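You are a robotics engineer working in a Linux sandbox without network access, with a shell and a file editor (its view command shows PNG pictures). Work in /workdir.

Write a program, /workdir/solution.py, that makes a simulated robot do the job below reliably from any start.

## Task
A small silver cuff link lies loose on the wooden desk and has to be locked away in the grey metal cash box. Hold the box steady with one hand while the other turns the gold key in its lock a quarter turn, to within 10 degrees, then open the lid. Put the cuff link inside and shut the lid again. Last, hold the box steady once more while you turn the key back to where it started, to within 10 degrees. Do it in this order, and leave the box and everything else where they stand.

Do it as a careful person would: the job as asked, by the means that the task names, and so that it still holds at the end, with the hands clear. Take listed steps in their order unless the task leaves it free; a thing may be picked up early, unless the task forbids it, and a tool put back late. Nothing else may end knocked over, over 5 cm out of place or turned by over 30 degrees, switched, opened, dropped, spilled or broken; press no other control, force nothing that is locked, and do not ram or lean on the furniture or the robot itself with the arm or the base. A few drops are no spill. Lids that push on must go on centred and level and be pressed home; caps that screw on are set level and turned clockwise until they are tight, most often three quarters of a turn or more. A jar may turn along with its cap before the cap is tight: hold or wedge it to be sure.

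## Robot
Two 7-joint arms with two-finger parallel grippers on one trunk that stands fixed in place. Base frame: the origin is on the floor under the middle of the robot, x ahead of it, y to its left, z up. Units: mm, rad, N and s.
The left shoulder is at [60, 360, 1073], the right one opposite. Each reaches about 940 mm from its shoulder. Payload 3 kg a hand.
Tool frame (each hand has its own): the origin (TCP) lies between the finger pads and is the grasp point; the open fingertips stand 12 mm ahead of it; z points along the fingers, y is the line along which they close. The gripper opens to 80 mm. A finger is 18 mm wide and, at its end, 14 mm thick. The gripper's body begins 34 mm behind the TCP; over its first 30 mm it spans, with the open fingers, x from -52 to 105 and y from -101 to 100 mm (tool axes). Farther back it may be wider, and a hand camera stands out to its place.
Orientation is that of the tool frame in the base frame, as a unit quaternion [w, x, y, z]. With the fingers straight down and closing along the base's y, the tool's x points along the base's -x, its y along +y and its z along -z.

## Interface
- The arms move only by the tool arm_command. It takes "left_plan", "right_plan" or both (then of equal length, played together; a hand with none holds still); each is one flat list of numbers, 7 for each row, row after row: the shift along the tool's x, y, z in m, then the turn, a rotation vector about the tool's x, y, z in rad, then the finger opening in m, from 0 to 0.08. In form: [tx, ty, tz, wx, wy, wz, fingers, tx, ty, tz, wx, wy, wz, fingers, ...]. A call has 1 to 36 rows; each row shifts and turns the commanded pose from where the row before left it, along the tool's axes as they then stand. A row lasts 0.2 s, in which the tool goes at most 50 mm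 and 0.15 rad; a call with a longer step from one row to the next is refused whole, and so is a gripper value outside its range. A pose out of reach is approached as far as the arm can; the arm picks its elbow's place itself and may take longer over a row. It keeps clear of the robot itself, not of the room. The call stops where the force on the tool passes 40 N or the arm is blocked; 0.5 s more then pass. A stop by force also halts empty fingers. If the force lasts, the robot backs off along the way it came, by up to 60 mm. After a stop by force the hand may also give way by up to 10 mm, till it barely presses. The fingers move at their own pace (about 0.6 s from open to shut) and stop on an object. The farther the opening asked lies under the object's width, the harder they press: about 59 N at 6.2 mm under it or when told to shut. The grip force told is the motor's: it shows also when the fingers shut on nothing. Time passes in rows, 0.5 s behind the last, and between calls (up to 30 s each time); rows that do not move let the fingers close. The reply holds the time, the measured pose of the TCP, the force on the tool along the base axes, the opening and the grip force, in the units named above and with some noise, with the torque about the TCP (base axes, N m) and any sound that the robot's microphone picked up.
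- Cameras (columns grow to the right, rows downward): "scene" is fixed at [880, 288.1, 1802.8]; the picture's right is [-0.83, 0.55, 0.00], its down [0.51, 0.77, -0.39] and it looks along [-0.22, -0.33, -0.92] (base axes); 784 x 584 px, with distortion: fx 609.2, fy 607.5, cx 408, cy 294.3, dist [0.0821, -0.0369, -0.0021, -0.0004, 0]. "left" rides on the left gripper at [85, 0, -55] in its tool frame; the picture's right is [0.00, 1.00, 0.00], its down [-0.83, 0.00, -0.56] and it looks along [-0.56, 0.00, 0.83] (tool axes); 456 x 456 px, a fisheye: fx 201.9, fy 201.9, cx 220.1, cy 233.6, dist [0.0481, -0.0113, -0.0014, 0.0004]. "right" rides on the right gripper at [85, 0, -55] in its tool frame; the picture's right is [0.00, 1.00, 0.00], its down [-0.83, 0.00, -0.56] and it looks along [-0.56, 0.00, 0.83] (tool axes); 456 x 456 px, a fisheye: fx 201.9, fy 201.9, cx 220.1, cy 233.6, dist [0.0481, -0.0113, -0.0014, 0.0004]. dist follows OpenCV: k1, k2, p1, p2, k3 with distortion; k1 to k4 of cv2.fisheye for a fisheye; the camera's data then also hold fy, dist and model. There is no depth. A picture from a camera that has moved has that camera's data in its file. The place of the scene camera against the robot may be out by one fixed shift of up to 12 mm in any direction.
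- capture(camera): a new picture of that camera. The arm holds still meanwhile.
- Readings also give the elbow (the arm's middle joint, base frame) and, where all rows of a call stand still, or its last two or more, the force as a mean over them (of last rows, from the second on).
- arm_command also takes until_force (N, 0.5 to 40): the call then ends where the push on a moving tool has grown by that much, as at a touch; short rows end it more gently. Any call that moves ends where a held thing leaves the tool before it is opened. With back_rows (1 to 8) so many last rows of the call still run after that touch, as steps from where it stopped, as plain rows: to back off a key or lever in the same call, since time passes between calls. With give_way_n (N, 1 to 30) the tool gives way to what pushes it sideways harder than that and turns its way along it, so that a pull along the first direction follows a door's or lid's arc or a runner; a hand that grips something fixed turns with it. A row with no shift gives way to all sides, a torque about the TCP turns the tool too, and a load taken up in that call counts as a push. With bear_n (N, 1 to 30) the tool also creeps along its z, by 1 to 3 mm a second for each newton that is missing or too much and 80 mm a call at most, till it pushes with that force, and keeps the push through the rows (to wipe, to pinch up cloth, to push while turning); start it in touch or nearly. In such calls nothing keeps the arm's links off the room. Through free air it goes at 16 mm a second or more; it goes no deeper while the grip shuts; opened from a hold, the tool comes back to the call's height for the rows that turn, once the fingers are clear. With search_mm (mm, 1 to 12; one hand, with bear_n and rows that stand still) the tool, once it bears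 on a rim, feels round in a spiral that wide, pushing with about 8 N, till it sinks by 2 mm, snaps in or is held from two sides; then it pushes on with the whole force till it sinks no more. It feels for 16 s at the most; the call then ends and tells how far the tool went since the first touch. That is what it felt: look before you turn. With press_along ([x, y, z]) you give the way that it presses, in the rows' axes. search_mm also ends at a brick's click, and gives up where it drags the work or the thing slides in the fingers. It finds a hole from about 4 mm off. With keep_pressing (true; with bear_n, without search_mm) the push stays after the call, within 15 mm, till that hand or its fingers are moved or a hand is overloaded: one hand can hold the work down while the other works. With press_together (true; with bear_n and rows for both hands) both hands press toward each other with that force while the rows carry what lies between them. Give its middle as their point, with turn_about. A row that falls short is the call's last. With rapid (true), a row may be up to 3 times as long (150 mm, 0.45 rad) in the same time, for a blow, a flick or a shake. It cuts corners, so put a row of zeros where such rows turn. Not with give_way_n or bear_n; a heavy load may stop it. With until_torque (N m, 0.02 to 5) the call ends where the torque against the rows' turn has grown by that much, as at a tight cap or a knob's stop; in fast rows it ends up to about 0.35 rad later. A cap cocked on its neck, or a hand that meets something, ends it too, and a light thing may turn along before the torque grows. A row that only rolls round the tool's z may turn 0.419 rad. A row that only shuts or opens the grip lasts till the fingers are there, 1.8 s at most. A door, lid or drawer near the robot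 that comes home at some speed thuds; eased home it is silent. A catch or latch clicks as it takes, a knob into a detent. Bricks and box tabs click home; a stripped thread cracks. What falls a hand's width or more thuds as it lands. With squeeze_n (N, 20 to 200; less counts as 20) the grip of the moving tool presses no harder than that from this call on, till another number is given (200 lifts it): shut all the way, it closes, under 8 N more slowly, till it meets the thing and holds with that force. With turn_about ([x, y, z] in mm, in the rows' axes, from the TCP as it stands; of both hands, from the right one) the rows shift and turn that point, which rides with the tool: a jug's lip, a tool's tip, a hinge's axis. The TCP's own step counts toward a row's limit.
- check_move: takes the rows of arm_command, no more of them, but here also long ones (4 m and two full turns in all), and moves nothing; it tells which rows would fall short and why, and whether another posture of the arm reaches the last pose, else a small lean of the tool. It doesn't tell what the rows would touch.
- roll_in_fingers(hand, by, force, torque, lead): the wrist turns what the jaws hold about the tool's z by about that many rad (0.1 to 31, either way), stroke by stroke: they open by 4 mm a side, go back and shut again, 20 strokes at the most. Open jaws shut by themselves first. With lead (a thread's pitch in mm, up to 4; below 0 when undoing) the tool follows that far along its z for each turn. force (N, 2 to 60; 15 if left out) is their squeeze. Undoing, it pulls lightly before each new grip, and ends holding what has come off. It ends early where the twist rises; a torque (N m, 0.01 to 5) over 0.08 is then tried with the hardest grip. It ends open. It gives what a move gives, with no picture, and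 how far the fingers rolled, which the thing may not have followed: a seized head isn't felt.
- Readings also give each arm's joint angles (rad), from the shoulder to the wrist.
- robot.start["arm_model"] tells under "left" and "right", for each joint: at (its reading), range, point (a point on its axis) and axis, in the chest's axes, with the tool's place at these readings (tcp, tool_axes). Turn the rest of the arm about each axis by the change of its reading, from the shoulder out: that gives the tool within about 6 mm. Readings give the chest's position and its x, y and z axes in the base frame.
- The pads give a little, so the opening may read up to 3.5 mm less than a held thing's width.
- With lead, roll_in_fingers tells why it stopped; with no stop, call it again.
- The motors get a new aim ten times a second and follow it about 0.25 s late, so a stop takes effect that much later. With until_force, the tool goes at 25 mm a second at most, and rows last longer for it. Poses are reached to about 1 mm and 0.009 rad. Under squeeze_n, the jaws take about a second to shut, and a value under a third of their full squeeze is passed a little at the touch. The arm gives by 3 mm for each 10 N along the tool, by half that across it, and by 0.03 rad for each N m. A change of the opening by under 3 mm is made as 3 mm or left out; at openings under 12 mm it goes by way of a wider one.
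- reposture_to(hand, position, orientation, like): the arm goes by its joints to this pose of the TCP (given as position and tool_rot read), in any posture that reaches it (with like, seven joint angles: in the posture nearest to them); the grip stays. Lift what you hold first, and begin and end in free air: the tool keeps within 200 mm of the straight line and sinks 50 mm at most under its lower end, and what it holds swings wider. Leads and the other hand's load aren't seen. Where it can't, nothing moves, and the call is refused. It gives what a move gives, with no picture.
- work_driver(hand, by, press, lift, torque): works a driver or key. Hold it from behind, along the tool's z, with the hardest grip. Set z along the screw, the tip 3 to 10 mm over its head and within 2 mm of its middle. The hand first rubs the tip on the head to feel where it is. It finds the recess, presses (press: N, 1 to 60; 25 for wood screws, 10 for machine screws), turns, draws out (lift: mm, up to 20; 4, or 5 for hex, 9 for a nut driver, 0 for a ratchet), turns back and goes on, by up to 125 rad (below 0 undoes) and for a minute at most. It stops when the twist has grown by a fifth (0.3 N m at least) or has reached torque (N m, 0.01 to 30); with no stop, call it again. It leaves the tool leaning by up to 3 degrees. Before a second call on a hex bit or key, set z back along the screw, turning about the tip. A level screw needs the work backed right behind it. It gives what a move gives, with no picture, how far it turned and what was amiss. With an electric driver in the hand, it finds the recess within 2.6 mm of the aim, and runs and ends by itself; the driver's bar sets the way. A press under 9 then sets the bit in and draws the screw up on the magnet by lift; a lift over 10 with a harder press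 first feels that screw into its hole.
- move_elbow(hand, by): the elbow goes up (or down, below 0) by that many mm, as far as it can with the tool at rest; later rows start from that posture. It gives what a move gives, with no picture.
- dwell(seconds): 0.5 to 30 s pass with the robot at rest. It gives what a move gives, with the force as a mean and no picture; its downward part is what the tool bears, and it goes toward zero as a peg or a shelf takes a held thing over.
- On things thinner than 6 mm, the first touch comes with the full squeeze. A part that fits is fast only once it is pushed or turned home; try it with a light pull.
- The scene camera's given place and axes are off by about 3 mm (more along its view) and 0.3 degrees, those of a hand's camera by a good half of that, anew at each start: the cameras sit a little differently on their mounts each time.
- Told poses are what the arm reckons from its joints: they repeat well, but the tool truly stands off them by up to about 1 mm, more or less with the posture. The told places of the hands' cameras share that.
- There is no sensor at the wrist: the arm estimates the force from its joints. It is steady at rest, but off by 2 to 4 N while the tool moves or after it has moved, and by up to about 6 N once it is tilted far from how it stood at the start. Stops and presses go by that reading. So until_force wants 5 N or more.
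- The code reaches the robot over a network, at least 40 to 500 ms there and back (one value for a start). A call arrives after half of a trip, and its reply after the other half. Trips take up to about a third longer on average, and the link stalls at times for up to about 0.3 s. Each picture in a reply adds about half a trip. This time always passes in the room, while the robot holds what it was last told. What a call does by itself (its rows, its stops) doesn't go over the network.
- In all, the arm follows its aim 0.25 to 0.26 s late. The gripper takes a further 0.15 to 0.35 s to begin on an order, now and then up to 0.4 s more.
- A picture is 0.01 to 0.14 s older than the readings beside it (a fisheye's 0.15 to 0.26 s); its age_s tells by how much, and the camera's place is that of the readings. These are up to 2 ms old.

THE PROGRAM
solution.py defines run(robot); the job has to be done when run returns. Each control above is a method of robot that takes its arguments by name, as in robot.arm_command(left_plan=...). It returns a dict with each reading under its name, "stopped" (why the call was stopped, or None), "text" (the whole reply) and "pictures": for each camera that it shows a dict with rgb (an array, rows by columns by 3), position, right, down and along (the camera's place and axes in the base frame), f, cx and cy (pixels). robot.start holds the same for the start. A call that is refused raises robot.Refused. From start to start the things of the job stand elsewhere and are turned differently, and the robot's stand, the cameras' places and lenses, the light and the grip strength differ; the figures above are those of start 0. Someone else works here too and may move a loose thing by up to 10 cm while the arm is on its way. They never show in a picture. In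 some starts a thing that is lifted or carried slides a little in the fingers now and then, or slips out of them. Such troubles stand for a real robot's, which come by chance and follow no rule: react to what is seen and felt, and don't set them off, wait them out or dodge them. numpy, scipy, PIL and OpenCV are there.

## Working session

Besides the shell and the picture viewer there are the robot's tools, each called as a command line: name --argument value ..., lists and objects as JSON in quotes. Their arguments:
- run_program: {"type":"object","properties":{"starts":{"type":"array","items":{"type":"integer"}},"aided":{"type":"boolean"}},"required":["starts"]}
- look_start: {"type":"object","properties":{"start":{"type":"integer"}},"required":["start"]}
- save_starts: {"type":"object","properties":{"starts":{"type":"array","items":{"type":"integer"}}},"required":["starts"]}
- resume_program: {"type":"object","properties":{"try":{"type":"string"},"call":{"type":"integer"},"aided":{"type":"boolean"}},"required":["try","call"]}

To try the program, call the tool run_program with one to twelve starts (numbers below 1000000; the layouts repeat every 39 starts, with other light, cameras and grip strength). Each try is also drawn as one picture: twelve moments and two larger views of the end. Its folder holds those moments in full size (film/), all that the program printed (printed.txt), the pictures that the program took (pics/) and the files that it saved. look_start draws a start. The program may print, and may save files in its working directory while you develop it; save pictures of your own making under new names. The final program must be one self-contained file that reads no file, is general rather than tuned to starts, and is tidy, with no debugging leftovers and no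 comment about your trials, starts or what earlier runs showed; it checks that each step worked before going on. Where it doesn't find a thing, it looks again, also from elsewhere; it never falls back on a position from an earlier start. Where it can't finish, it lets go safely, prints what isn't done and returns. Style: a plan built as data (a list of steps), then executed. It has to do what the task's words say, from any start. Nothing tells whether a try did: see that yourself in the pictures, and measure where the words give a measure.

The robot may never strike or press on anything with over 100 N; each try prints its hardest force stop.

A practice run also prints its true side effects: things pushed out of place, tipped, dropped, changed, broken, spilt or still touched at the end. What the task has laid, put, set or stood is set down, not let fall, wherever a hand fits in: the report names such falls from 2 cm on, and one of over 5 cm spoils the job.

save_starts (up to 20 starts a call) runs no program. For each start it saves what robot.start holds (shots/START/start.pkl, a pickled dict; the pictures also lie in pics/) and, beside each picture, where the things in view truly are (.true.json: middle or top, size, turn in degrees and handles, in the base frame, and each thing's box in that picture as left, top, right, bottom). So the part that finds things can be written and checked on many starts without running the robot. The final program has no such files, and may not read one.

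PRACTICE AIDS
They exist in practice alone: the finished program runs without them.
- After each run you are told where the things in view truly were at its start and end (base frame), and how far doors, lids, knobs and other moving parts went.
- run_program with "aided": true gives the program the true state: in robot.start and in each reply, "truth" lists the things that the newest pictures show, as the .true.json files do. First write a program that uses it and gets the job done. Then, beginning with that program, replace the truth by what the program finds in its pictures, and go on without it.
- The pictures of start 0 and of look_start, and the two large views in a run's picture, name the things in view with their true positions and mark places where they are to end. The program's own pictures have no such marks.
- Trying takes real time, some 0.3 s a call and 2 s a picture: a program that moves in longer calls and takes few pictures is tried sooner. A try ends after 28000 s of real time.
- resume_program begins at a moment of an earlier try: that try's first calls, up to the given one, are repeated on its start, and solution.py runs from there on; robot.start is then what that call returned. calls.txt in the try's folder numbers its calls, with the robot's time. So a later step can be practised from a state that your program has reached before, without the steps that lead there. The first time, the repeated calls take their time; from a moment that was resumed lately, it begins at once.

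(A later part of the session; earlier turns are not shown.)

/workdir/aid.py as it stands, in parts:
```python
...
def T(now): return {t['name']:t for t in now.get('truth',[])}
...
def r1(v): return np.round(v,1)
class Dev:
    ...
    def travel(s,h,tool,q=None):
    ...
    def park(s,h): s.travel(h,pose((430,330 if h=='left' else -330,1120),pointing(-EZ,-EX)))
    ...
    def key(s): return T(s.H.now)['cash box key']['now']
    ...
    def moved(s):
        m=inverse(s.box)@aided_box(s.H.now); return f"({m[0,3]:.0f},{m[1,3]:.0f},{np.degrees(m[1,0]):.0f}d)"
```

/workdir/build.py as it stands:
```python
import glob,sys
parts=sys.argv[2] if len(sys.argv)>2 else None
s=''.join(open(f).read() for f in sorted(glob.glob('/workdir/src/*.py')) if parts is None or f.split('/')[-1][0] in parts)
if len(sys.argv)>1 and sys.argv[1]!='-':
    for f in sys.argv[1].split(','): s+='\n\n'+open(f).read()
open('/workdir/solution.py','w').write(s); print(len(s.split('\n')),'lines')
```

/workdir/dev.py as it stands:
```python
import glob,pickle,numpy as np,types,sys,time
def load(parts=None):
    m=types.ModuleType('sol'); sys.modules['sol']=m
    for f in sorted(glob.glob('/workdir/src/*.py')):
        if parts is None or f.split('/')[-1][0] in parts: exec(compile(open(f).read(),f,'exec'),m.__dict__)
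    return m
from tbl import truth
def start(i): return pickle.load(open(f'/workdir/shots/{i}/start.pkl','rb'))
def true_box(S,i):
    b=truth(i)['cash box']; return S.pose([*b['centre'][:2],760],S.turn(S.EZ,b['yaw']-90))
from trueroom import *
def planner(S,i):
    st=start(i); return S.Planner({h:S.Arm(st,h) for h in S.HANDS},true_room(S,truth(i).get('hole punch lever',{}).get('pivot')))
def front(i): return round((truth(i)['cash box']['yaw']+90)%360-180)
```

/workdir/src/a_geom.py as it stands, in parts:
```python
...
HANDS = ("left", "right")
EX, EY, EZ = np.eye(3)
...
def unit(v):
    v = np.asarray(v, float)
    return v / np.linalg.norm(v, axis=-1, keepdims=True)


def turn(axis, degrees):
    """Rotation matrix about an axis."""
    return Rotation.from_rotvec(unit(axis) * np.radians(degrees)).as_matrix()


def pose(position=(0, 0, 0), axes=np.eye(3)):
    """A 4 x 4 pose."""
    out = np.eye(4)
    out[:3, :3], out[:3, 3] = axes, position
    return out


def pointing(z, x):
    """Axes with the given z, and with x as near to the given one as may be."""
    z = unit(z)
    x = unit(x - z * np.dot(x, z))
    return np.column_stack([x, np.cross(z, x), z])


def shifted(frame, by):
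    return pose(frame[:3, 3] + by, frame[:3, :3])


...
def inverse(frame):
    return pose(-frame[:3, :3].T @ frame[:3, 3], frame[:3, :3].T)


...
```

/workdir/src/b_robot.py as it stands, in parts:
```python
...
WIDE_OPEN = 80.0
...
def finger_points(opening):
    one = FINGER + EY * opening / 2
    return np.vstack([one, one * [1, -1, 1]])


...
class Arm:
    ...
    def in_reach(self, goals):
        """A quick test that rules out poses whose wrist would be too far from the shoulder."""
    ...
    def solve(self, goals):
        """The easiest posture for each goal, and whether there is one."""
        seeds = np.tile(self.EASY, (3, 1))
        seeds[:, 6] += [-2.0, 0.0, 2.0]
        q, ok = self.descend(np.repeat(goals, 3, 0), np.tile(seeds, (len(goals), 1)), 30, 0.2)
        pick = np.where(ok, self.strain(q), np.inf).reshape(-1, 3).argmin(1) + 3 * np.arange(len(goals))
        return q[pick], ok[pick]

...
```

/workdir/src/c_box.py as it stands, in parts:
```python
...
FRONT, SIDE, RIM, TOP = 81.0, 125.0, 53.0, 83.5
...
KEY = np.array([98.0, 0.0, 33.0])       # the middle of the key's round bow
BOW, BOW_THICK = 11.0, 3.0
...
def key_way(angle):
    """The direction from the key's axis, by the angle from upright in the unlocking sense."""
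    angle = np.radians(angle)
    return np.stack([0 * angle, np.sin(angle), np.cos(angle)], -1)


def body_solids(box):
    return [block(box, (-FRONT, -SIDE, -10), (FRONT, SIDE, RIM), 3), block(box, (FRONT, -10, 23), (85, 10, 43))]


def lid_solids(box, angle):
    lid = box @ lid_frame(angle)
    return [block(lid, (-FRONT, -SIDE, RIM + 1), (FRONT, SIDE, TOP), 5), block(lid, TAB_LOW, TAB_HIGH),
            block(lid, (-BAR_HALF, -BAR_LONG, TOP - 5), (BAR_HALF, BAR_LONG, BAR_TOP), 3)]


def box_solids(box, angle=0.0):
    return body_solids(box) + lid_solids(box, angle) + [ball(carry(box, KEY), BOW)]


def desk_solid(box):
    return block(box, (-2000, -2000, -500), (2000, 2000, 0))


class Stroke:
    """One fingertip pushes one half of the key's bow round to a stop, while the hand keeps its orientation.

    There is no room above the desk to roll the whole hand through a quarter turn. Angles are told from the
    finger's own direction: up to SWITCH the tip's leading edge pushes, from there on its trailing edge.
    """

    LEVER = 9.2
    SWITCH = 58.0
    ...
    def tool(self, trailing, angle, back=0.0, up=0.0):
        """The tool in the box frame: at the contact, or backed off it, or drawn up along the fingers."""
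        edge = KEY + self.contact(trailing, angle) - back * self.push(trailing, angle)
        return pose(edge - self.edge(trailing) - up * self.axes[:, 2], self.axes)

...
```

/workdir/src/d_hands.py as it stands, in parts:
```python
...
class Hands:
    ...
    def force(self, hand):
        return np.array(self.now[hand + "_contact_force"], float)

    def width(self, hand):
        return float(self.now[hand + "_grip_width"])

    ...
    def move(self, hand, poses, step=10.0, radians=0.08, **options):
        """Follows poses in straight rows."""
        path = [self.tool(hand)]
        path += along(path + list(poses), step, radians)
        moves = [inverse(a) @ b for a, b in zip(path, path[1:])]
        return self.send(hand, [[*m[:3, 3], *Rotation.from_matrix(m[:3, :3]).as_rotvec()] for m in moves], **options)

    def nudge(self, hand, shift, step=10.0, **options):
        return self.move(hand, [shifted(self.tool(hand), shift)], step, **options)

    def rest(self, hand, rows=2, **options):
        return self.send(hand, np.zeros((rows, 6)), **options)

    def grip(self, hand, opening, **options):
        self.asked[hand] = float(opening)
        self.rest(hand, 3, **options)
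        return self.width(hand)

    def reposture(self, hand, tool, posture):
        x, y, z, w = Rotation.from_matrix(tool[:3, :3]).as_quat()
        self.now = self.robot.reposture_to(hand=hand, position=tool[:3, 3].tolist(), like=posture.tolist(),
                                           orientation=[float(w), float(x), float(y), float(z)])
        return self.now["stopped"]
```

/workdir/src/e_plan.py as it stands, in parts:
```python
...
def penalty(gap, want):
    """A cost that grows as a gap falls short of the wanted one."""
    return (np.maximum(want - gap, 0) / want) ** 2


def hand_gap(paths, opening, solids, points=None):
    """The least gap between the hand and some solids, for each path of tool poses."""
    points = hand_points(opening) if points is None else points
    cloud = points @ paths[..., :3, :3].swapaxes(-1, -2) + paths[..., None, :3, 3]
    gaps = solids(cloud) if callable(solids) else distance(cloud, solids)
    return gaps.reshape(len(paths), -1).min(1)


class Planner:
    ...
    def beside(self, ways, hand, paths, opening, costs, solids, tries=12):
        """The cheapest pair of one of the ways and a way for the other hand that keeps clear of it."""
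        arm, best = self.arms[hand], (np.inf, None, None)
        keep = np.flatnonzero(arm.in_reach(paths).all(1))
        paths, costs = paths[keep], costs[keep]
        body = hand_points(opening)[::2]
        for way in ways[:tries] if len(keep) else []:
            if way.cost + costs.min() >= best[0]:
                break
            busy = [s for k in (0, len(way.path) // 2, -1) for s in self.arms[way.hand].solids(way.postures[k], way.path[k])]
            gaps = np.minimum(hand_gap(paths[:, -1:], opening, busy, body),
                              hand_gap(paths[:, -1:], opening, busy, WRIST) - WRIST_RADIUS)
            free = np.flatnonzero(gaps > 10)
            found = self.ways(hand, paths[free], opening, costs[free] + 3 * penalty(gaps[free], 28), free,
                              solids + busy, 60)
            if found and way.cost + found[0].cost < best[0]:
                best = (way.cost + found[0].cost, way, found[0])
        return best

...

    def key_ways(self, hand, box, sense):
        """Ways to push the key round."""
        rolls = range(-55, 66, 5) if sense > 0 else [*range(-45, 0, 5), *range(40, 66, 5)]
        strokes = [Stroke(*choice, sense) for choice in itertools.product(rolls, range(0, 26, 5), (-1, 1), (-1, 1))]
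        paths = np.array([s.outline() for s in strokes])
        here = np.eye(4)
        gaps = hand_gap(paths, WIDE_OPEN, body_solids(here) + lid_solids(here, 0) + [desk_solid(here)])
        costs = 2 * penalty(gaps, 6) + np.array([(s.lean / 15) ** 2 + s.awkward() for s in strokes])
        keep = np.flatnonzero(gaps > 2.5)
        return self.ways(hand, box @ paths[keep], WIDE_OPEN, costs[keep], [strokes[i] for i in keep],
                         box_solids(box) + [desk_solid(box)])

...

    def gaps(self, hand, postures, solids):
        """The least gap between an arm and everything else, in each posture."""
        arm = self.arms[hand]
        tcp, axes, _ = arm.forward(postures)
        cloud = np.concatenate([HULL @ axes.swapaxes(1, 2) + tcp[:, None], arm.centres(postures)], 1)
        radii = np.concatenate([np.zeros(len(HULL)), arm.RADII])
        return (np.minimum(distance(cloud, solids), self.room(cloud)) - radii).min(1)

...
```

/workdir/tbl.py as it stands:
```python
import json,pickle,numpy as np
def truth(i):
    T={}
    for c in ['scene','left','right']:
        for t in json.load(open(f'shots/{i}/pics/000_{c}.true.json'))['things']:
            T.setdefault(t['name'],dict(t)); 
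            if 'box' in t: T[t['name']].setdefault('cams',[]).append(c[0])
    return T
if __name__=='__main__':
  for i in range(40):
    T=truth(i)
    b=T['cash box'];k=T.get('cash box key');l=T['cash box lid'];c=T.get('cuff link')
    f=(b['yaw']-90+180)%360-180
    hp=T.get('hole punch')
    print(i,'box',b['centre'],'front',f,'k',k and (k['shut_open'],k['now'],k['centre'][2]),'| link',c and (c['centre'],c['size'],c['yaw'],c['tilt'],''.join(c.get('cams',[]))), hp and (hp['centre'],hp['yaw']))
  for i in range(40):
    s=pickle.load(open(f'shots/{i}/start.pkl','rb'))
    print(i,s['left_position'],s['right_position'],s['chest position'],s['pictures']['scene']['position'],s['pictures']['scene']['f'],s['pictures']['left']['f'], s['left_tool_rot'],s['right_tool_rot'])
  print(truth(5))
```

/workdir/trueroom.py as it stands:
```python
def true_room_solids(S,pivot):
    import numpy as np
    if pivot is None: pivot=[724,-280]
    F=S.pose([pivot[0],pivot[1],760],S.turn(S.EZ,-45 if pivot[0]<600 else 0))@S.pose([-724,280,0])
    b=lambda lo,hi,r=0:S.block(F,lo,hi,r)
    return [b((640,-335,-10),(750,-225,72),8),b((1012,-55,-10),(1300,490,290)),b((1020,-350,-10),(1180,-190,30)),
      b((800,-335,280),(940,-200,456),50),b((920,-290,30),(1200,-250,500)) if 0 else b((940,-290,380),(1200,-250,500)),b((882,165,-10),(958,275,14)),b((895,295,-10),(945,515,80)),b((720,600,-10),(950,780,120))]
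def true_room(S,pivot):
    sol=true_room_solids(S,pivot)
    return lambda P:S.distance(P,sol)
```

run_program --starts '[82]' --aided true

```text
start 82: the program ran to its end; ended at 225 s after 152 calls; force stops 1, the hardest at 40 N; side effects: none; picture: runs/018_start82/film.png
truly, at the start (base frame, mm): cash box middle [707.0, 130.0, 787.0], turned -81.0 degrees; cash box key middle [611.0, 114.0, 793.0], turned to 0.0 degrees (shut 0.0, open 90.0); cash box lid middle [705.0, 129.0, 837.0], turned to -0.0 degrees (shut 0.0, open 105.0); cuff link middle [625.0, 313.0, 768.0], turned -122.0 degrees; hole punch lever middle [685.0, -280.0, 818.0], turned to -0.0 degrees (shut 0.0, open 16.0)
truly, at the end (base frame, mm): cash box middle [700.0, 129.0, 787.0], turned -80.0 degrees; cash box key middle [604.0, 113.0, 793.0], turned to 0.0 degrees (shut 0.0, open 90.0); cash box lid middle [697.0, 129.0, 837.0], turned to -0.0 degrees (shut 0.0, open 105.0); cuff link middle [625.0, 313.0, 768.0], turned -122.0 degrees; gift receipt card middle [761.0, 200.0, 760.0], turned -93.0 degrees; invoice card middle [760.0, 345.0, 760.0], turned -86.0 degrees; ink pad middle [920.0, 220.0, 767.0], turned -90.0 degrees; hole punch lever middle [685.0, -280.0, 818.0], turned to -0.0 degrees (shut 0.0, open 16.0); donated stamp middle [920.0, 320.0, 800.0], turned -90.0 degrees; sale ticket card middle [760.0, 490.0, 760.0], turned -91.0 degrees; hole punch middle [695.0, -280.0, 779.0], turned -90.0 degrees; top drawer middle [768.0, -130.0, 538.0], slid to 0.0 (shut 0.0, open 315.0)
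truly, parts that move: cash box key turns from 0 (shut) to 90 (open) degrees: 0 at the start, 0 to 29.8 on the way, 0 at the end; cash box lid turns from 0 (shut) to 105 (open) degrees: -0 at the start, -0 to -0 on the way, -0 at the end; hole punch lever turns from 0 (shut) to 16 (open) degrees: -0 at the start, -0 to -0 on the way, -0 at the end; top drawer slides from 0 (shut) to 315 (open) mm: 0 at the start, 0 to 0 on the way, 0 at the end
delta 60 k 29.3 shut 29w19.2 [ 1.9  1.6 -0.5] +20: -0.0 4.5 [-0.8  0.7  8.7] (0,0,-0d)
delta 55 k 29.8 shut -0w9.9 [3.4 2.7 0.4] +20: -0.0 3.5 [-1.7  3.7  5.3] (1,-0,-0d)
delta 50 k 29.0 shut -0w9.0 [ 3.1  2.5 -0.9] +20: -0.0 2.6 [ 2.9 -2.1 -2. ] (3,-0,-0d)
delta 45 k 13.0 shut 13w2.2 [-0.  -1.5  0.2] +20: -0.0 5.4 [1.3 2.9 6.1] (4,-1,-0d)
ST stopped in row 3 (left hand): the force on the tool passed i
delta 40 k 29.2 shut -0w4.8 [1.1 5.2 3.7] +20: -0.0 3.5 [-3.5  4.7  6.5] (9,-6,-2d)
top 11.9 [ 5.3 -3.1  5.8] [0.19361114 0.45531827 0.32      ] (7,-1,1d)
ratchet 0w2.2 -0.0 5.4 [ 1.6  0.7 -0.3] (7,-0,1d)
```

```bash
cd /workdir
cat > p_x.py <<'E'
def pinch(phi,lean,up=4,out=3):
    A=turn(-EX,phi)@turn(EY,lean)@pointing(-EZ,-EX); return pose(KEY+[out,0,0]-up*A[:,2],A)
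def presspose(phi,lean,th,up=0):
    A=turn(-EX,phi)@turn(EY,lean)@pointing(-EZ,-EX); n=-A[:,2]; m=key_way(th+90)
    p=KEY+BOW*unit(n-m*(n@m))+1.5*m*np.sign(n@m)
    return pose(p+2*EX+(12+up)*n,A)
def lean_on(D,G,want,n=8,f0=0):
    H=D.H
    for i in range(n):
        err=want+H.force(G)-f0
        if np.linalg.norm(err)<2: break
        H.nudge(G,np.clip(.35*err,-4,4),2)
def run(robot):
    D=Dev(robot); H=D.H; box=D.box; R=box[:3,:3]; h='left'; G='right'; L=30
    D.park(h); H.grip(h,34)
    A=turn(EY,-15)@pointing(-EZ,-EX); t=box@pose((-35,20,TOP-(finger_points(80)@A[2]).min()),A)
    D.travel(G,shifted(t,50*EZ)); H.move(G,[shifted(t,6*EZ)]); H.nudge(G,-20*EZ,2,until_force=6); lean_on(D,G,-30*EZ); print('hold',r1(D.F(G)))
    D.travel(h,box@pinch(0,L,60)); cur=[0]
    def roll(phi):
        st=H.move(h,[box@pinch(p,L) for p in np.linspace(cur[0],phi,int(abs(phi-cur[0])/4)+2)[1:]],5); cur[0]=phi
        if st: print('ST',st[:60])
    def shut(): H.grip(h,0); H.rest(h,2); return f"{D.key():.0f}w{H.width(h):.1f}"
    def op(): H.grip(h,34); H.move(h,[box@pinch(cur[0],L)],5)
    def setk(t):
        H.grip(h,34); H.move(h,[box@pinch(cur[0],L,35),box@pinch(cur[0],L)],5)
        for i in range(4):
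            k=D.key()
            if abs(k-t)<2.5: break
            if k<32: roll(k); shut(); roll(t); op()
            else: roll(25); a=shut(); roll(-15 if H.width(h)>8 else t); print('  back',k,a,D.key()); op()
        H.move(h,[box@pinch(cur[0],L,35)],5)
    for th,phi,lean,drag in ((30,-10,15,10),(30,5,15,22),(20,5,12,30),(0,-30,15,20),(0,-15,15,30)):
        setk(th); th=D.key(); H.grip(h,0); t=box@presspose(phi,lean,th); cur[0]=phi
        H.move(h,[box@presspose(phi,lean,th,15),box@presspose(phi,lean,th,2)],5); f0=H.force(h)
        d=R@turn(-EX,phi-drag)@turn(EY,lean)@-EZ; out=[]
        for i in range(18):
            F=f0-H.force(h); f=F@d; e=t[:3,:3].T@(H.tool(h)[:3,3]-t[:3,3]); Ft=t[:3,:3].T@F
            out.append(f"{D.key():.0f}:z{e[2]:.1f}y{e[1]:.0f}F{Ft[2]:.0f},{Ft[1]:.0f}")
            if f>31: break
            want=d*min(max(f,0)+6,33); st=H.nudge(h,np.clip(.38*(want-F),-3,3),2)
            if st: out.append(st[-30:]); break
        print(th,phi,lean,drag,'|',*out[1:],D.moved())
        lean_on(D,h,0*EZ,5,f0); H.nudge(h,-20*H.tool(h)[:3,2])
    H.nudge(h,-40*H.tool(h)[:3,2]); H.nudge(G,60*EZ)
E
python3 build.py trueroom.py,aid.py,p_x.py
```

```text
649 lines
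```

run_program --starts '[82]' --aided true

```text
start 82: the program crashed; ended at 4 s after 2 calls; force stops 0; side effects: none; picture: runs/019_start82/film.png
truly, at the start (base frame, mm): cash box middle [707.0, 130.0, 787.0], turned -81.0 degrees; cash box key middle [611.0, 114.0, 793.0], turned to 0.0 degrees (shut 0.0, open 90.0); cash box lid middle [705.0, 129.0, 837.0], turned to -0.0 degrees (shut 0.0, open 105.0); cuff link middle [625.0, 313.0, 768.0], turned -122.0 degrees; hole punch lever middle [685.0, -280.0, 818.0], turned to -0.0 degrees (shut 0.0, open 16.0)
truly, at the end (base frame, mm): cash box middle [707.0, 130.0, 787.0], turned -81.0 degrees; cash box key middle [611.0, 114.0, 793.0], turned to 0.0 degrees (shut 0.0, open 90.0); cash box lid middle [705.0, 129.0, 837.0], turned to -0.0 degrees (shut 0.0, open 105.0); cuff link middle [625.0, 313.0, 768.0], turned -122.0 degrees; hole punch lever middle [685.0, -280.0, 818.0], turned to -0.0 degrees (shut 0.0, open 16.0)
truly, parts that move: cash box key turns from 0 (shut) to 90 (open) degrees: 0 at the start, 0 to 0 on the way, 0 at the end; cash box lid turns from 0 (shut) to 105 (open) degrees: -0 at the start, -0 to -0 on the way, -0 at the end; hole punch lever turns from 0 (shut) to 16 (open) degrees: -0 at the start, -0 to -0 on the way, -0 at the end
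Traceback (most recent call last):
  File "solution.py", line 621, in run
    D.travel(G,shifted(t,50*EZ)); H.move(G,[shifted(t,6*EZ)]); H.nudge(G,-20*EZ,2,until_force=6); lean_on(D,G,-30*EZ); print('hold',r1(D.F(G)))
    ~~~~~~~~^^^^^^^^^^^^^^^^^^^^
  File "solution.py", line 587, in travel
    q,ok=H.arms[h].solve(tool[None]); q=q[0]; assert ok[0]
                                                     ~~^^^
AssertionError
```

```bash
cd /workdir; sed -i "s/h='left'; G='right'; L=30/h='right'; G='left'; L=30/; s/D.park(h); H.grip(h,34)/H.grip(h,34)/; s/pose((-35,20,/pose((-35,-30,/; s/A=turn(EY,-15)@/A=turn(EY,-10)@/" p_x.py; python3 build.py trueroom.py,aid.py,p_x.py
```

```text
649 lines
```

run_program --starts '[82]' --aided true

```text
start 82: the program ran to its end; ended at 229 s after 165 calls; force stops 0; side effects: none; picture: runs/020_start82/film.png
truly, at the start (base frame, mm): cash box middle [707.0, 130.0, 787.0], turned -81.0 degrees; cash box key middle [611.0, 114.0, 793.0], turned to 0.0 degrees (shut 0.0, open 90.0); cash box lid middle [705.0, 129.0, 837.0], turned to -0.0 degrees (shut 0.0, open 105.0); cuff link middle [625.0, 313.0, 768.0], turned -122.0 degrees; hole punch lever middle [685.0, -280.0, 818.0], turned to -0.0 degrees (shut 0.0, open 16.0)
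truly, at the end (base frame, mm): cash box middle [715.0, 123.0, 787.0], turned -69.0 degrees; cash box lid middle [713.0, 122.0, 837.0], turned to -0.0 degrees (shut 0.0, open 105.0); cuff link middle [625.0, 313.0, 768.0], turned -122.0 degrees; gift receipt card middle [756.0, 201.0, 760.0], turned -88.0 degrees; invoice card middle [760.0, 345.0, 760.0], turned -86.0 degrees; ink pad middle [920.0, 220.0, 767.0], turned -90.0 degrees; donated stamp middle [920.0, 320.0, 800.0], turned -90.0 degrees; paid stamp middle [920.0, 405.0, 800.0], turned -90.0 degrees; sale ticket card middle [760.0, 490.0, 760.0], turned -91.0 degrees; old cards drawer middle [1111.0, 153.0, 896.0], slid to 0.0 (shut 0.0, open 150.0); thread drawer middle [1111.0, 153.0, 991.0], slid to 0.0 (shut 0.0, open 150.0); spare drawer middle [1111.0, 153.0, 801.0], slid to 0.0 (shut 0.0, open 150.0); sold stamp middle [920.0, 490.0, 800.0], turned -90.0 degrees; pins drawer middle [1111.0, 288.0, 896.0], slid to 0.0 (shut 0.0, open 150.0); hole punch lever middle [685.0, -280.0, 818.0], turned to -0.0 degrees (shut 0.0, open 16.0); blocks drawer middle [1112.0, 18.0, 896.0], slid to 0.0 (shut 0.0, open 150.0)
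truly, parts that move: cash box key turns from 0 (shut) to 90 (open) degrees: 0 at the start, 0 to 30.9 on the way, 1.1 at the end; cash box lid turns from 0 (shut) to 105 (open) degrees: -0 at the start, -0 to -0 on the way, -0 at the end; hole punch lever turns from 0 (shut) to 16 (open) degrees: -0 at the start, -0 to -0 on the way, -0 at the end; old cards drawer slides from 0 (shut) to 150 (open) mm: 0 at the start, 0 to 0 on the way, 0 at the end; thread drawer slides from 0 (shut) to 150 (open) mm: 0 at the start, 0 to 0 on the way, 0 at the end; spare drawer slides from 0 (shut) to 150 (open) mm: 0 at the start, 0 to 0 on the way, 0 at the end; pins drawer slides from 0 (shut) to 150 (open) mm: 0 at the start, 0 to 0 on the way, 0 at the end; blocks drawer slides from 0 (shut) to 150 (open) mm: 0 at the start, 0 to 0 on the way, 0 at the end
hold [-0.5 -0.  28.7]
travel right 4 None [-0.17  0.    0.18 -0.01 -0.01  0.01  0.  ]
travel right 4 None [-0.32  0.01  0.32 -0.   -0.   -0.01  0.  ]
29.8 -10 15 10 | 30:z-0.3y1F0,0 30:z-0.1y1F5,-1 30:z-0.1y1F8,-1 30:z0.3y1F10,0 30:z0.9y1F14,0 30:z1.1y2F16,1 30:z1.2y2F18,3 30:z1.2y2F22,1 30:z1.2y2F24,5 30:z1.3y2F28,3 30:z1.3y2F31,4 (-1,1,1d)
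30.3 5 15 22 | 30:z-0.4y0F1,-1 30:z-0.2y0F5,-1 30:z-0.2y0F7,1 30:z0.2y1F10,3 30:z0.6y2F13,4 30:z0.7y2F15,5 30:z0.7y1F18,7 30:z0.8y2F22,6 30:z0.8y2F25,8 30:z0.9y2F28,10 30:z0.9y2F29,11 31:z0.9y2F31,11 (-1,1,1d)
20.7 5 12 30 | 21:z-0.4y1F-1,0 21:z-0.3y1F4,1 21:z-0.0y1F8,1 21:z0.3y2F8,4 21:z0.7y2F11,4 21:z0.4y3F13,6 21:z0.7y4F18,7 21:z0.8y5F21,8 21:z1.0y6F22,7 21:z2.9y8F18,11 21:z3.4y8F23,10 21:z3.4y8F23,14 21:z3.8y8F27,14 21:z3.9y8F28,15 (-1,1,1d)
0.3 -30 15 20 | 0:z-0.3y1F-0,-0 0:z0.0y1F4,0 0:z0.3y2F6,1 0:z0.6y2F8,0 0:z1.4y3F10,1 0:z2.0y4F10,3 0:z2.7y6F14,1 0:z4.2y8F12,2 0:z5.1y9F14,1 0:z6.4y11F14,1 0:z7.3y13F15,2 0:z8.7y15F17,1 1:z10.2y17F17,1 1:z11.2y19F18,2 1:z12.0y20F18,5 1:z12.1y21F21,4 1:z12.9y22F22,6 (-4,5,11d)
0.8 -15 15 30 | 1:z-0.2y1F-0,-1 1:z2.2y2F0,-1 1:z4.3y4F1,0 1:z6.1y5F1,-0 1:z7.4y7F1,-0 1:z9.5y8F1,0 1:z10.2y8F4,2 1:z10.6y8F5,3 1:z11.6y9F8,4 1:z12.5y9F9,4 1:z13.1y10F12,6 1:z13.7y11F13,6 1:z14.4y12F14,8 1:z14.8y12F17,7 1:z15.3y13F18,9 1:z15.9y14F18,10 1:z16.6y15F21,9 (-7,8,12d)
```

```bash
cd /workdir
python3 - <<'E'
s=open('src/c_box.py').read()
i=s.index('class Stroke:')
s=s[:i]+'''# There is no room above the desk to roll a hand through a quarter turn, so the key is turned in strokes:
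# a pinch that rolls as far as it can, or a flat side of one finger pressed on the rim of the bow.
# A stroke has tool poses in the box frame, the key's angle after it, and for a press the way that it pushes.

Stroke = collections.namedtuple("Stroke", "path cost end rolls push")

PINCH_OPEN = 34.0
FINGER_FACES = [(np.array(normal) * [1, side, 1], np.array(middle) * [1, side, 1]) for side in (-1, 1)
                for normal, middle in [(EZ, (0, 47, 12)), (EY, (0, 54, 6)), (-EY, (0, 40, 6))]]


def pinch_tool(roll, lean, flip, back=0.0):
    """The tool with its pads at the key's bow: rolled about the key's axis and leaning away from the box."""
    axes = turn(-EX, roll) @ turn(EY, lean) @ pointing(-EZ, flip * EX)
    return pose(KEY + 3 * EX - (4 + back) * axes[:, 2], axes)


def pinch_strokes(angle, goal):
    """Pinches that bring the key on. The jaws hold the bow by its rim, or they turn it flat between them."""
    sense, rolls, found = np.sign(goal - angle), range(-40, 41, 5), []
    for lean, flip in itertools.product(range(10, 61, 5), (-1, 1)):
        at = {roll: (pinch_tool(roll, lean, flip), pinch_tool(roll, lean, flip, 45)) for roll in rolls}
        for first, last in itertools.product(rolls, rolls):
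            span, skew = sense * (last - first), (sense * (angle - first) - 78) % 180 + 78
            end = angle + sense * (span + (180 - skew) * (skew >= 135))
            if span < 0 or skew > 186 or sense * (end - angle) < 8 or (span and sense * (end - goal) > 10):
                continue
            cost = abs(skew - 95) / 60 if skew < 135 else (180 - skew) / 120
            found.append(Stroke([at[first][1], at[first][0], at[last][0], at[last][1]], cost, end,
                                (first, last, lean, flip), None))
    return found


def rim_point(angle, push):
    """The point of the bow that a flat face meets first."""
    normal = key_way(angle + 90)
    return KEY - BOW * unit(push - normal * (push @ normal)) - BOW_THICK / 2 * normal * np.sign(push @ normal)


def press_strokes(angle, goal):
    """Presses that bring the key on: the bow turns until it lies nearly flat on the finger."""
    sense, found = np.sign(goal - angle), []
    for ahead, side, tilt in itertools.product((20, 26, 32, 38), (90, 270), (0, 6, 12)):
        push = key_way(angle + sense * ahead + side) * np.cos(np.radians(tilt)) - EX * np.sin(np.radians(tilt))
        begin = rim_point(angle, push)
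        depth = (KEY - begin) @ push + 1
        cost = 1 + (ahead / 38) ** 6 + (tilt / 12) ** 2 + 1.5 * np.hypot(*push[:2]) ** 2 + 5 * max(push[2], 0)
        for (normal, middle), spin in itertools.product(FINGER_FACES, range(0, 360, 10)):
            axes = turn(push, spin) @ pointing(push, EX) @ pointing(normal, EX).T
            if axes[2, 2] < -0.1:
                tool = pose(begin - axes @ middle, axes)
                near = shifted(tool, -5 * push)
                away = shifted(near, -45 * axes[:, 2])
                found.append(Stroke([away, near, shifted(tool, depth * push), away], cost,
                                    angle + sense * (ahead - 3 - tilt * 0.7), None, push))
    return found
'''
open('src/c_box.py','w').write(s)
s=open('src/e_plan.py').read()
i=s.index('    def key_ways'); j=s.index('    def gaps(')
s=s[:i]+'''    def key_ways(self, hand, box, strokes, opening, goal, sense):
        """Ways to make one of the strokes, the more progress the better."""
        if not strokes:
            return []
        paths = np.array([s.path for s in strokes])
        keep = np.flatnonzero(self.arms[hand].in_reach(box @ paths).all(1))
        if not len(keep):
            return []
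        here = np.eye(4)
        gaps = hand_gap(paths[keep, 1:3], opening, body_solids(here) + lid_solids(here, 0) + [desk_solid(here)])
        keep, gaps = keep[gaps > 2.5], gaps[gaps > 2.5]
        left = np.array([sense * (goal - strokes[i].end) + 4 for i in keep])
        costs = np.array([strokes[i].cost for i in keep]) + 4 * penalty(gaps, 7) + np.where(left > 0, 1 + left / 15, 0)
        return self.ways(hand, box @ paths[keep], opening, costs, [strokes[i] for i in keep],
                         box_solids(box) + [desk_solid(box)])

    def key(self, box, angle, goal, keep=None):
        """The way for the next stroke at the key, and the way for the hand that steadies the box meanwhile."""
        sense, pairs = np.sign(goal - angle), []
        kinds = [(pinch_strokes(angle, goal), PINCH_OPEN), (press_strokes(angle, goal), WIDE_OPEN)]
        holds, costs = self.holds()
        for hand, other in (HANDS, HANDS[::-1]):
            ways = sorted((way for strokes, opening in kinds
                           for way in self.key_ways(hand, box, strokes, opening, goal, sense)), key=lambda way: way.cost)
            same = keep is not None and keep.hand == other and np.abs(box @ holds - keep.path).max((1, 2, 3)) < 1e-3
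            pairs.append(self.beside(ways, other, box @ holds, WIDE_OPEN, costs - 0.7 * same, box_solids(box)))
        return min(pairs, key=lambda pair: pair[0])[1:]

'''+s[j:]
s=s.replace("for k in (0, len(way.path) // 2, -1) for s in","for k in range(len(way.path)) for s in")
open('src/e_plan.py','w').write(s)
E
cat > t_key.py <<'E'
from dev import *
S=load()
for i in map(int,sys.argv[1:]):
    P=planner(S,i); B=true_box(S,i); t=time.time(); out=f'{i:2} x{B[0,3]:.0f} f{front(i):4}'
    for a,g in ((0,90),(90,0)):
        s=np.sign(g-a); h=None; out+=' ||'
        for n in range(9):
            k,h=P.key(B,a,g,h)
            if k is None: out+=' NONE'; break
            d=k.detail; H=S.inverse(B)@h.path[-1]
            if d.push is None: out+=f' {k.hand[0]}P{d.rolls[0]}>{d.rolls[1]}l{d.rolls[2]}{"io"[d.rolls[3]>0]}'
            else:
                n=d.path[1][:3,:3].T@d.push; mid=d.path[1][:3,:3].T@(S.KEY-d.path[1][:3,3])
                out+=f' {k.hand[0]}{"E" if n[2]>.9 else "O" if n[1]*mid[1]>0 else "I"}{np.degrees(np.arctan2(d.push[1],d.push[2]))%360:.0f}t{-np.degrees(np.arcsin(d.push[0])):.0f}'
            out+=f'={d.end:.0f}(h{H[0,3]:.0f})'; a=d.end
            if s*(a-g)>=-3: break
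    print(out,f'{time.time()-t:.0f}s',flush=True)
E
export OMP_NUM_THREADS=1; (timeout 550 python3 t_key.py 1 3 5 12 14 > /tmp/a.txt 2>&1 &  timeout 550 python3 t_key.py 4 11 16 18 33 > /tmp/b.txt 2>&1; wait); cat /tmp/a.txt /tmp/b.txt
```

```text
 1 x775 f -83 || rE122t12=21(h25) rE137t12=35(h25) rE157t12=56(h25) rP-25>-15l15i=66(h-25) rP-25>-15l15i=76(h-25) rP-25>-15l15i=86(h-25) rP-25>-15l15i=96(h-25) || rP-10>-25l15i=75(h-25) rP-15>-25l15i=65(h-25) rP-15>-25l15i=55(h-25) rP-15>-25l15i=45(h-25) rP-15>-25l15i=35(h-25) rP-10>-10l15i=-10(h-25) 18s
 3 x809 f -71 || rE128t12=27(h-25) rE143t12=41(h-25) rE163t12=62(h-25) NONE || rE142t12=63(h0) rE133t12=55(h0) NONE 6s
 5 x741 f -25 || rE116t12=15(h25) NONE || NONE 2s
12 x841 f -94 || rE110t12=9(h25) rE125t12=23(h0) rE139t12=38(h0) rE154t12=52(h25) rP-30>-20l35o=62(h25) rP-30>-20l35o=72(h25) rP-30>-20l35o=82(h25) rP-30>-20l35o=92(h25) || rP-10>-25l15i=75(h-25) rP-20>-30l35o=65(h25) rP-20>-30l35o=55(h25) rP-20>-30l35o=45(h25) rP0>-5l50i=-5(h25) 17s
14 x866 f  68 || NONE || lI322t6=59(h-25) NONE 2s
 4 x707 f-171 || rP0>30l20i=30(h0) rO146t12=45(h25) rP-35>20l20i=100(h-25) || rP30>-30l25i=30(h0) rP15>-5l25o=-5(h25) 16s
11 x764 f  92 || lP-5>25l35o=25(h25) lO135t12=34(h25) lO144t12=42(h25) lE164t12=63(h25) lP-20>15l30o=98(h25) || lP25>-20l35o=45(h25) lP20>-10l35o=-10(h25) 13s
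16 x750 f  20 || NONE || NONE 1s
18 x895 f 108 || lP15>25l35o=25(h0) lO135t12=34(h0) lO150t12=48(h0) lO158t6=61(h0) lE183t12=82(h0) lP0>15l55i=97(h0) || lP25>5l45i=70(h0) lP25>5l45i=5(h0) lP10>-5l60i=-5(h0) 10s
33 x857 f  81 || lP30>30l25i=30(h0) lO146t12=45(h0) lO155t6=57(h0) lE185t12=84(h0) lE194t12=93(h-25) || lO148t6=65(h-0) lP30>30l25i=30(h0) lO280t6=17(h0) NONE 8s
```

```bash
cd /workdir; cat > t_x.py <<'E'
from dev import *
S=load(); I=np.eye(4)
body=S.body_solids(I)+S.lid_solids(I,0); desk=[S.desk_solid(I)]
i=int(sys.argv[1]); P=planner(S,i); B=true_box(S,i); h=sys.argv[2]; A=P.arms[h]
for ang in map(int,sys.argv[3:]):
    st=S.press_strokes(ang,90); paths=np.array([s.path for s in st])
    g1=S.hand_gap(paths[:,1:3],80,body); g2=S.hand_gap(paths[:,1:3],80,desk); r=A.in_reach(B@paths).all(1)
    key=[]
    for d in st:
        n=d.path[1][:3,:3].T@d.push; mid=d.path[1][:3,:3].T@(S.KEY-d.path[1][:3,3])
        key.append(f'{"E" if n[2]>.9 else "O" if n[1]*mid[1]>0 else "I"}{np.degrees(np.arctan2(d.push[1],d.push[2]))%360:.0f}t{-np.degrees(np.arcsin(d.push[0])):.0f}')
    key=np.array(key); print('angle',ang)
    for k in sorted(set(key)):
        m=key==k; ok=m&(g1>2.5)&(g2>2.5); ok2=np.flatnonzero(ok&r)
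        if ok.any():
            w=P.ways(h,B@paths[ok2],80,np.zeros(len(ok2)),ok2,S.box_solids(B)+[S.desk_solid(B)]) if len(ok2) else []
            ik=A.solve(B@paths[ok2,1])[1].sum() if len(ok2) else 0
            print(f'{k}:{ok.sum()}/{len(ok2)}/{ik}/{len(w)}',end=' ')
    print()
E
python3 t_x.py 11 left 25 45
```

```text
angle 25
E135t12:6/0/0/0 E141t12:7/0/0/0 E147t12:4/0/0/0 E153t12:2/2/2/2 O135t12:8/8/8/8 O135t6:4/4/4/4 O141t12:8/8/6/6 O147t12:6/6/4/4 O153t12:2/2/0/0 
angle 45
E155t12:4/4/4/4 E161t12:4/4/4/4 E167t12:5/4/4/4 E173t12:7/7/7/7 O155t12:2/2/0/0 O155t6:2/2/0/0 
```

```bash
cd /workdir; python3 - <<'E'
s=open('src/c_box.py').read()
s=s.replace("for ahead, side, tilt in itertools.product((20, 26, 32, 38), (90, 270), (0, 6, 12)):","for ahead, side, tilt in itertools.product((20, 26, 32, 38), (90, 270), (0, 6, 12)):")
s=s.replace("""        begin = rim_point(angle, push)
        depth""","""        begin = rim_point(angle, push) + (4.5 - tilt / 6) * unit(EX - push * push[0])
        depth""")
open('src/c_box.py','w').write(s)
E
python3 t_x.py 11 left 25 45 65;python3 t_x.py 14 left 0 25 45 65;python3 t_x.py 3 right 0 25 45 65
```

```text
angle 25
E135t12:8/0/0/0 E135t6:3/0/0/0 E141t12:9/0/0/0 E141t6:3/0/0/0 E147t12:6/0/0/0 E153t12:4/4/4/4 E153t6:2/0/0/0 I315t-0:1/1/1/1 I315t6:3/3/3/3 O135t-0:6/6/6/6 O135t12:8/8/8/8 O135t6:10/10/10/10 O141t-0:4/4/4/4 O141t12:8/8/6/6 O141t6:8/8/8/7 O147t-0:2/2/1/1 O147t12:6/6/4/4 O147t6:6/6/4/4 O153t-0:2/2/1/1 O153t12:2/2/0/0 O153t6:4/4/1/1 
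angle 45
E155t12:4/4/4/4 E155t6:2/2/2/2 E161t12:4/4/4/4 E161t6:2/2/2/2 E167t12:5/4/4/4 E167t6:2/2/2/2 E173t12:8/8/8/8 E173t6:4/4/4/4 O155t-0:2/2/1/1 O155t12:2/2/0/0 O155t6:4/4/1/1 O161t-0:2/2/0/0 
angle 65
E175t12:14/14/14/14 E175t6:6/6/6/6 E181t12:8/8/8/8 E181t6:6/6/6/6 E187t12:8/8/8/8 E187t6:3/3/3/3 E193t12:5/5/5/5 E193t6:2/2/2/2 
angle 0
E110t12:4/0/0/0 E116t12:3/0/0/0 E122t12:4/0/0/0 E122t6:1/0/0/0 E128t12:5/0/0/0 E128t6:2/0/0/0 I290t-0:8/0/0/0 I290t6:9/0/0/0 I296t-0:7/0/0/0 I296t6:1/0/0/0 I302t-0:6/0/0/0 I308t-0:3/0/0/0 O110t-0:13/0/0/0 O110t12:12/0/0/0 O110t6:13/0/0/0 O116t-0:11/0/0/0 O116t12:10/0/0/0 O116t6:12/0/0/0 O122t-0:9/0/0/0 O122t12:10/0/0/0 O122t6:12/0/0/0 O128t-0:7/0/0/0 O128t12:9/0/0/0 O128t6:10/0/0/0 
angle 25
E135t12:8/0/0/0 E135t6:3/0/0/0 E141t12:9/0/0/0 E141t6:3/0/0/0 E147t12:6/0/0/0 E153t12:4/0/0/0 E153t6:2/0/0/0 I315t-0:1/0/0/0 I315t6:3/0/0/0 O135t-0:6/0/0/0 O135t12:8/0/0/0 O135t6:10/0/0/0 O141t-0:4/0/0/0 O141t12:8/0/0/0 O141t6:8/0/0/0 O147t-0:2/2/2/2 O147t12:6/2/1/0 O147t6:6/2/1/1 O153t-0:2/2/2/2 O153t12:2/2/2/2 O153t6:4/4/2/2 
angle 45
E155t12:4/0/0/0 E155t6:2/0/0/0 E161t12:4/0/0/0 E161t6:2/0/0/0 E167t12:5/0/0/0 E167t6:2/0/0/0 E173t12:8/0/0/0 E173t6:4/0/0/0 O155t-0:2/2/2/2 O155t12:2/2/2/2 O155t6:4/4/4/4 O161t-0:2/2/2/2 
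angle 65
E175t12:14/0/0/0 E175t6:6/0/0/0 E181t12:8/0/0/0 E181t6:6/0/0/0 E187t12:8/0/0/0 E187t6:3/0/0/0 E193t12:5/1/1/1 E193t6:2/0/0/0 
angle 0
E110t12:4/4/4/0 E116t12:3/3/3/0 E122t12:4/4/4/0 E122t6:1/1/1/0 E128t12:5/5/5/5 E128t6:2/2/2/2 I290t-0:8/0/0/0 I290t6:9/0/0/0 I296t-0:7/0/0/0 I296t6:1/0/0/0 I302t-0:6/0/0/0 I308t-0:3/0/0/0 O110t-0:13/0/0/0 O110t12:12/0/0/0 O110t6:13/0/0/0 O116t-0:11/0/0/0 O116t12:10/0/0/0 O116t6:12/0/0/0 O122t-0:9/0/0/0 O122t12:10/0/0/0 O122t6:12/0/0/0 O128t-0:7/0/0/0 O128t12:9/0/0/0 O128t6:10/0/0/0 
angle 25
E135t12:8/8/8/8 E135t6:3/3/3/3 E141t12:9/9/9/9 E141t6:3/3/3/3 E147t12:6/6/6/2 E153t12:4/4/4/0 E153t6:2/2/2/0 I315t-0:1/0/0/0 I315t6:3/0/0/0 O135t-0:6/0/0/0 O135t12:8/0/0/0 O135t6:10/0/0/0 O141t-0:4/0/0/0 O141t12:8/0/0/0 O141t6:8/0/0/0 O147t-0:2/0/0/0 O147t12:6/0/0/0 O147t6:6/0/0/0 O153t-0:2/0/0/0 O153t12:2/0/0/0 O153t6:4/0/0/0 
angle 45
E155t12:4/4/4/0 E155t6:2/2/2/0 E161t12:4/0/0/0 E161t6:2/0/0/0 E167t12:5/1/1/0 E167t6:2/0/0/0 E173t12:8/4/4/0 E173t6:4/2/2/0 O155t-0:2/0/0/0 O155t12:2/0/0/0 O155t6:4/0/0/0 O161t-0:2/0/0/0 
angle 65
E175t12:14/10/10/0 E175t6:6/2/2/0 E181t12:8/4/4/0 E181t6:6/2/2/0 E187t12:8/0/0/0 E187t6:3/0/0/0 E193t12:5/0/0/0 E193t6:2/0/0/0 
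```

```bash
cd /workdir; python3 - <<'E'
s=open('src/d_hands.py').read()
s=s.replace('''    def reposture(self''','''    def bear(self, hand, force, zero, rounds=12):
        """Makes the hand push with a force; zero is the reading in free air. The arm is a soft spring."""
        for _ in range(rounds):
            missing = force - (zero - self.force(hand))
            if np.linalg.norm(missing) < 2.5:
                return True
            self.nudge(hand, 0.38 * missing / max(1, np.linalg.norm(missing) / 12), 2.5)
        return False

    def reposture(self''')
open('src/d_hands.py','w').write(s)
E
cat > p_key.py <<'E'
def name(k):
    d=k.detail
    if d.push is None: return f'{k.hand[0]}P{d.rolls[0]}>{d.rolls[1]}l{d.rolls[2]}{"io"[d.rolls[3]>0]}={d.end:.0f}'
    n=d.path[1][:3,:3].T@d.push; mid=d.path[1][:3,:3].T@(KEY-d.path[1][:3,3])
    return f'{k.hand[0]}{"E" if n[2]>.9 else "O" if n[1]*mid[1]>0 else "I"}{np.degrees(np.arctan2(d.push[1],d.push[2]))%360:.0f}t{-np.degrees(np.arcsin(d.push[0])):.0f}={d.end:.0f}'
def run(robot):
    D=Dev(robot); H=D.H
    for goal in (90,0):
        hold=None; zero=None
        def release():
            H.bear(hold.hand,-4*EZ,zero); H.nudge(hold.hand,15*EZ,5); H.move(hold.hand,[hold.path[0]])
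        for n in range(10):
            a=D.key(); s=np.sign(goal-a)
            if abs(a-goal)<3: break
            box=D.box; R=box[:3,:3]
            k,h=D.P.key(box,a,goal,hold)
            if k is None: print('NONE'); break
            K,G=k.hand,h.hand; d=k.detail
            new=hold is None or hold.hand!=G or not np.allclose(hold.path,h.path)
            if new:
                if hold: release()
                D.park(K); H.grip(G,80); D.travel(G,h.path[0],h.postures[0])
            H.grip(K,k.opening)
            f1=D.F(G); D.travel(K,k.path[0],k.postures[0]); f2=D.F(G)
            if new:
                H.move(G,[shifted(h.path[1],8*EZ)]); zero=H.force(G); H.nudge(G,-20*EZ,2,until_force=6)
            hold=h
            if d.push is None:
                H.bear(G,-15*EZ,zero)
                first,last,lean,flip=d.rolls
                H.move(K,[k.path[1]@pose(-6*EZ)],6); H.move(K,[k.path[1]],3); H.grip(K,0); H.rest(K,2); w0=H.width(K); a0=D.key()
                st=H.move(K,[box@pinch_tool(r,lean,flip) for r in np.linspace(first,last,abs(last-first)//5+1)[1:]],5) if first!=last else None
                print(name(k),f'{a:.0f}>{a0:.0f}>{D.key():.0f} w{w0:.0f},{H.width(K):.0f}',r1(D.F(K)),st,D.moved())
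                H.grip(K,k.opening); H.move(K,[k.path[3]],6)
            else:
                push=R@d.push; aim=R@turn(EX,s*12)@d.push
                H.bear(G,-30*EZ-9*aim*[1,1,0],zero)
                H.move(K,[k.path[1]@pose(-6*EZ)],6); H.move(K,[k.path[1]],3); H.nudge(K,2*push,3); z=H.force(K); out=[]
                for i in range(24):
                    F=z-H.force(K); e=H.tool(K)[:3,3]-k.path[2][:3,3]; gone=e@push
                    out.append(f'{D.key():.0f}:{gone:.1f},{F@aim:.0f}')
                    if F@aim>31 or gone>4: break
                    m=aim*min(max(F@aim,0)+7,34)-F; st=H.nudge(K,.38*m/max(1,np.linalg.norm(m)/9),2.5)
                    if st: out.append(st[-30:]); break
                print(name(k),*out[1::2],out[-1],'side',r1(R.T@(e-gone*push)),D.moved(),'hold',r1(f1[2]),r1(f2[2]),r1(D.F(G)))
                H.bear(K,0*EZ,z,6); H.nudge(K,-3*push,3); H.move(K,[k.path[3]],6)
        if hold: release()
        if abs(D.key()-goal)>10: break
E
python3 build.py trueroom.py,aid.py,p_key.py
```

```text
670 lines
```

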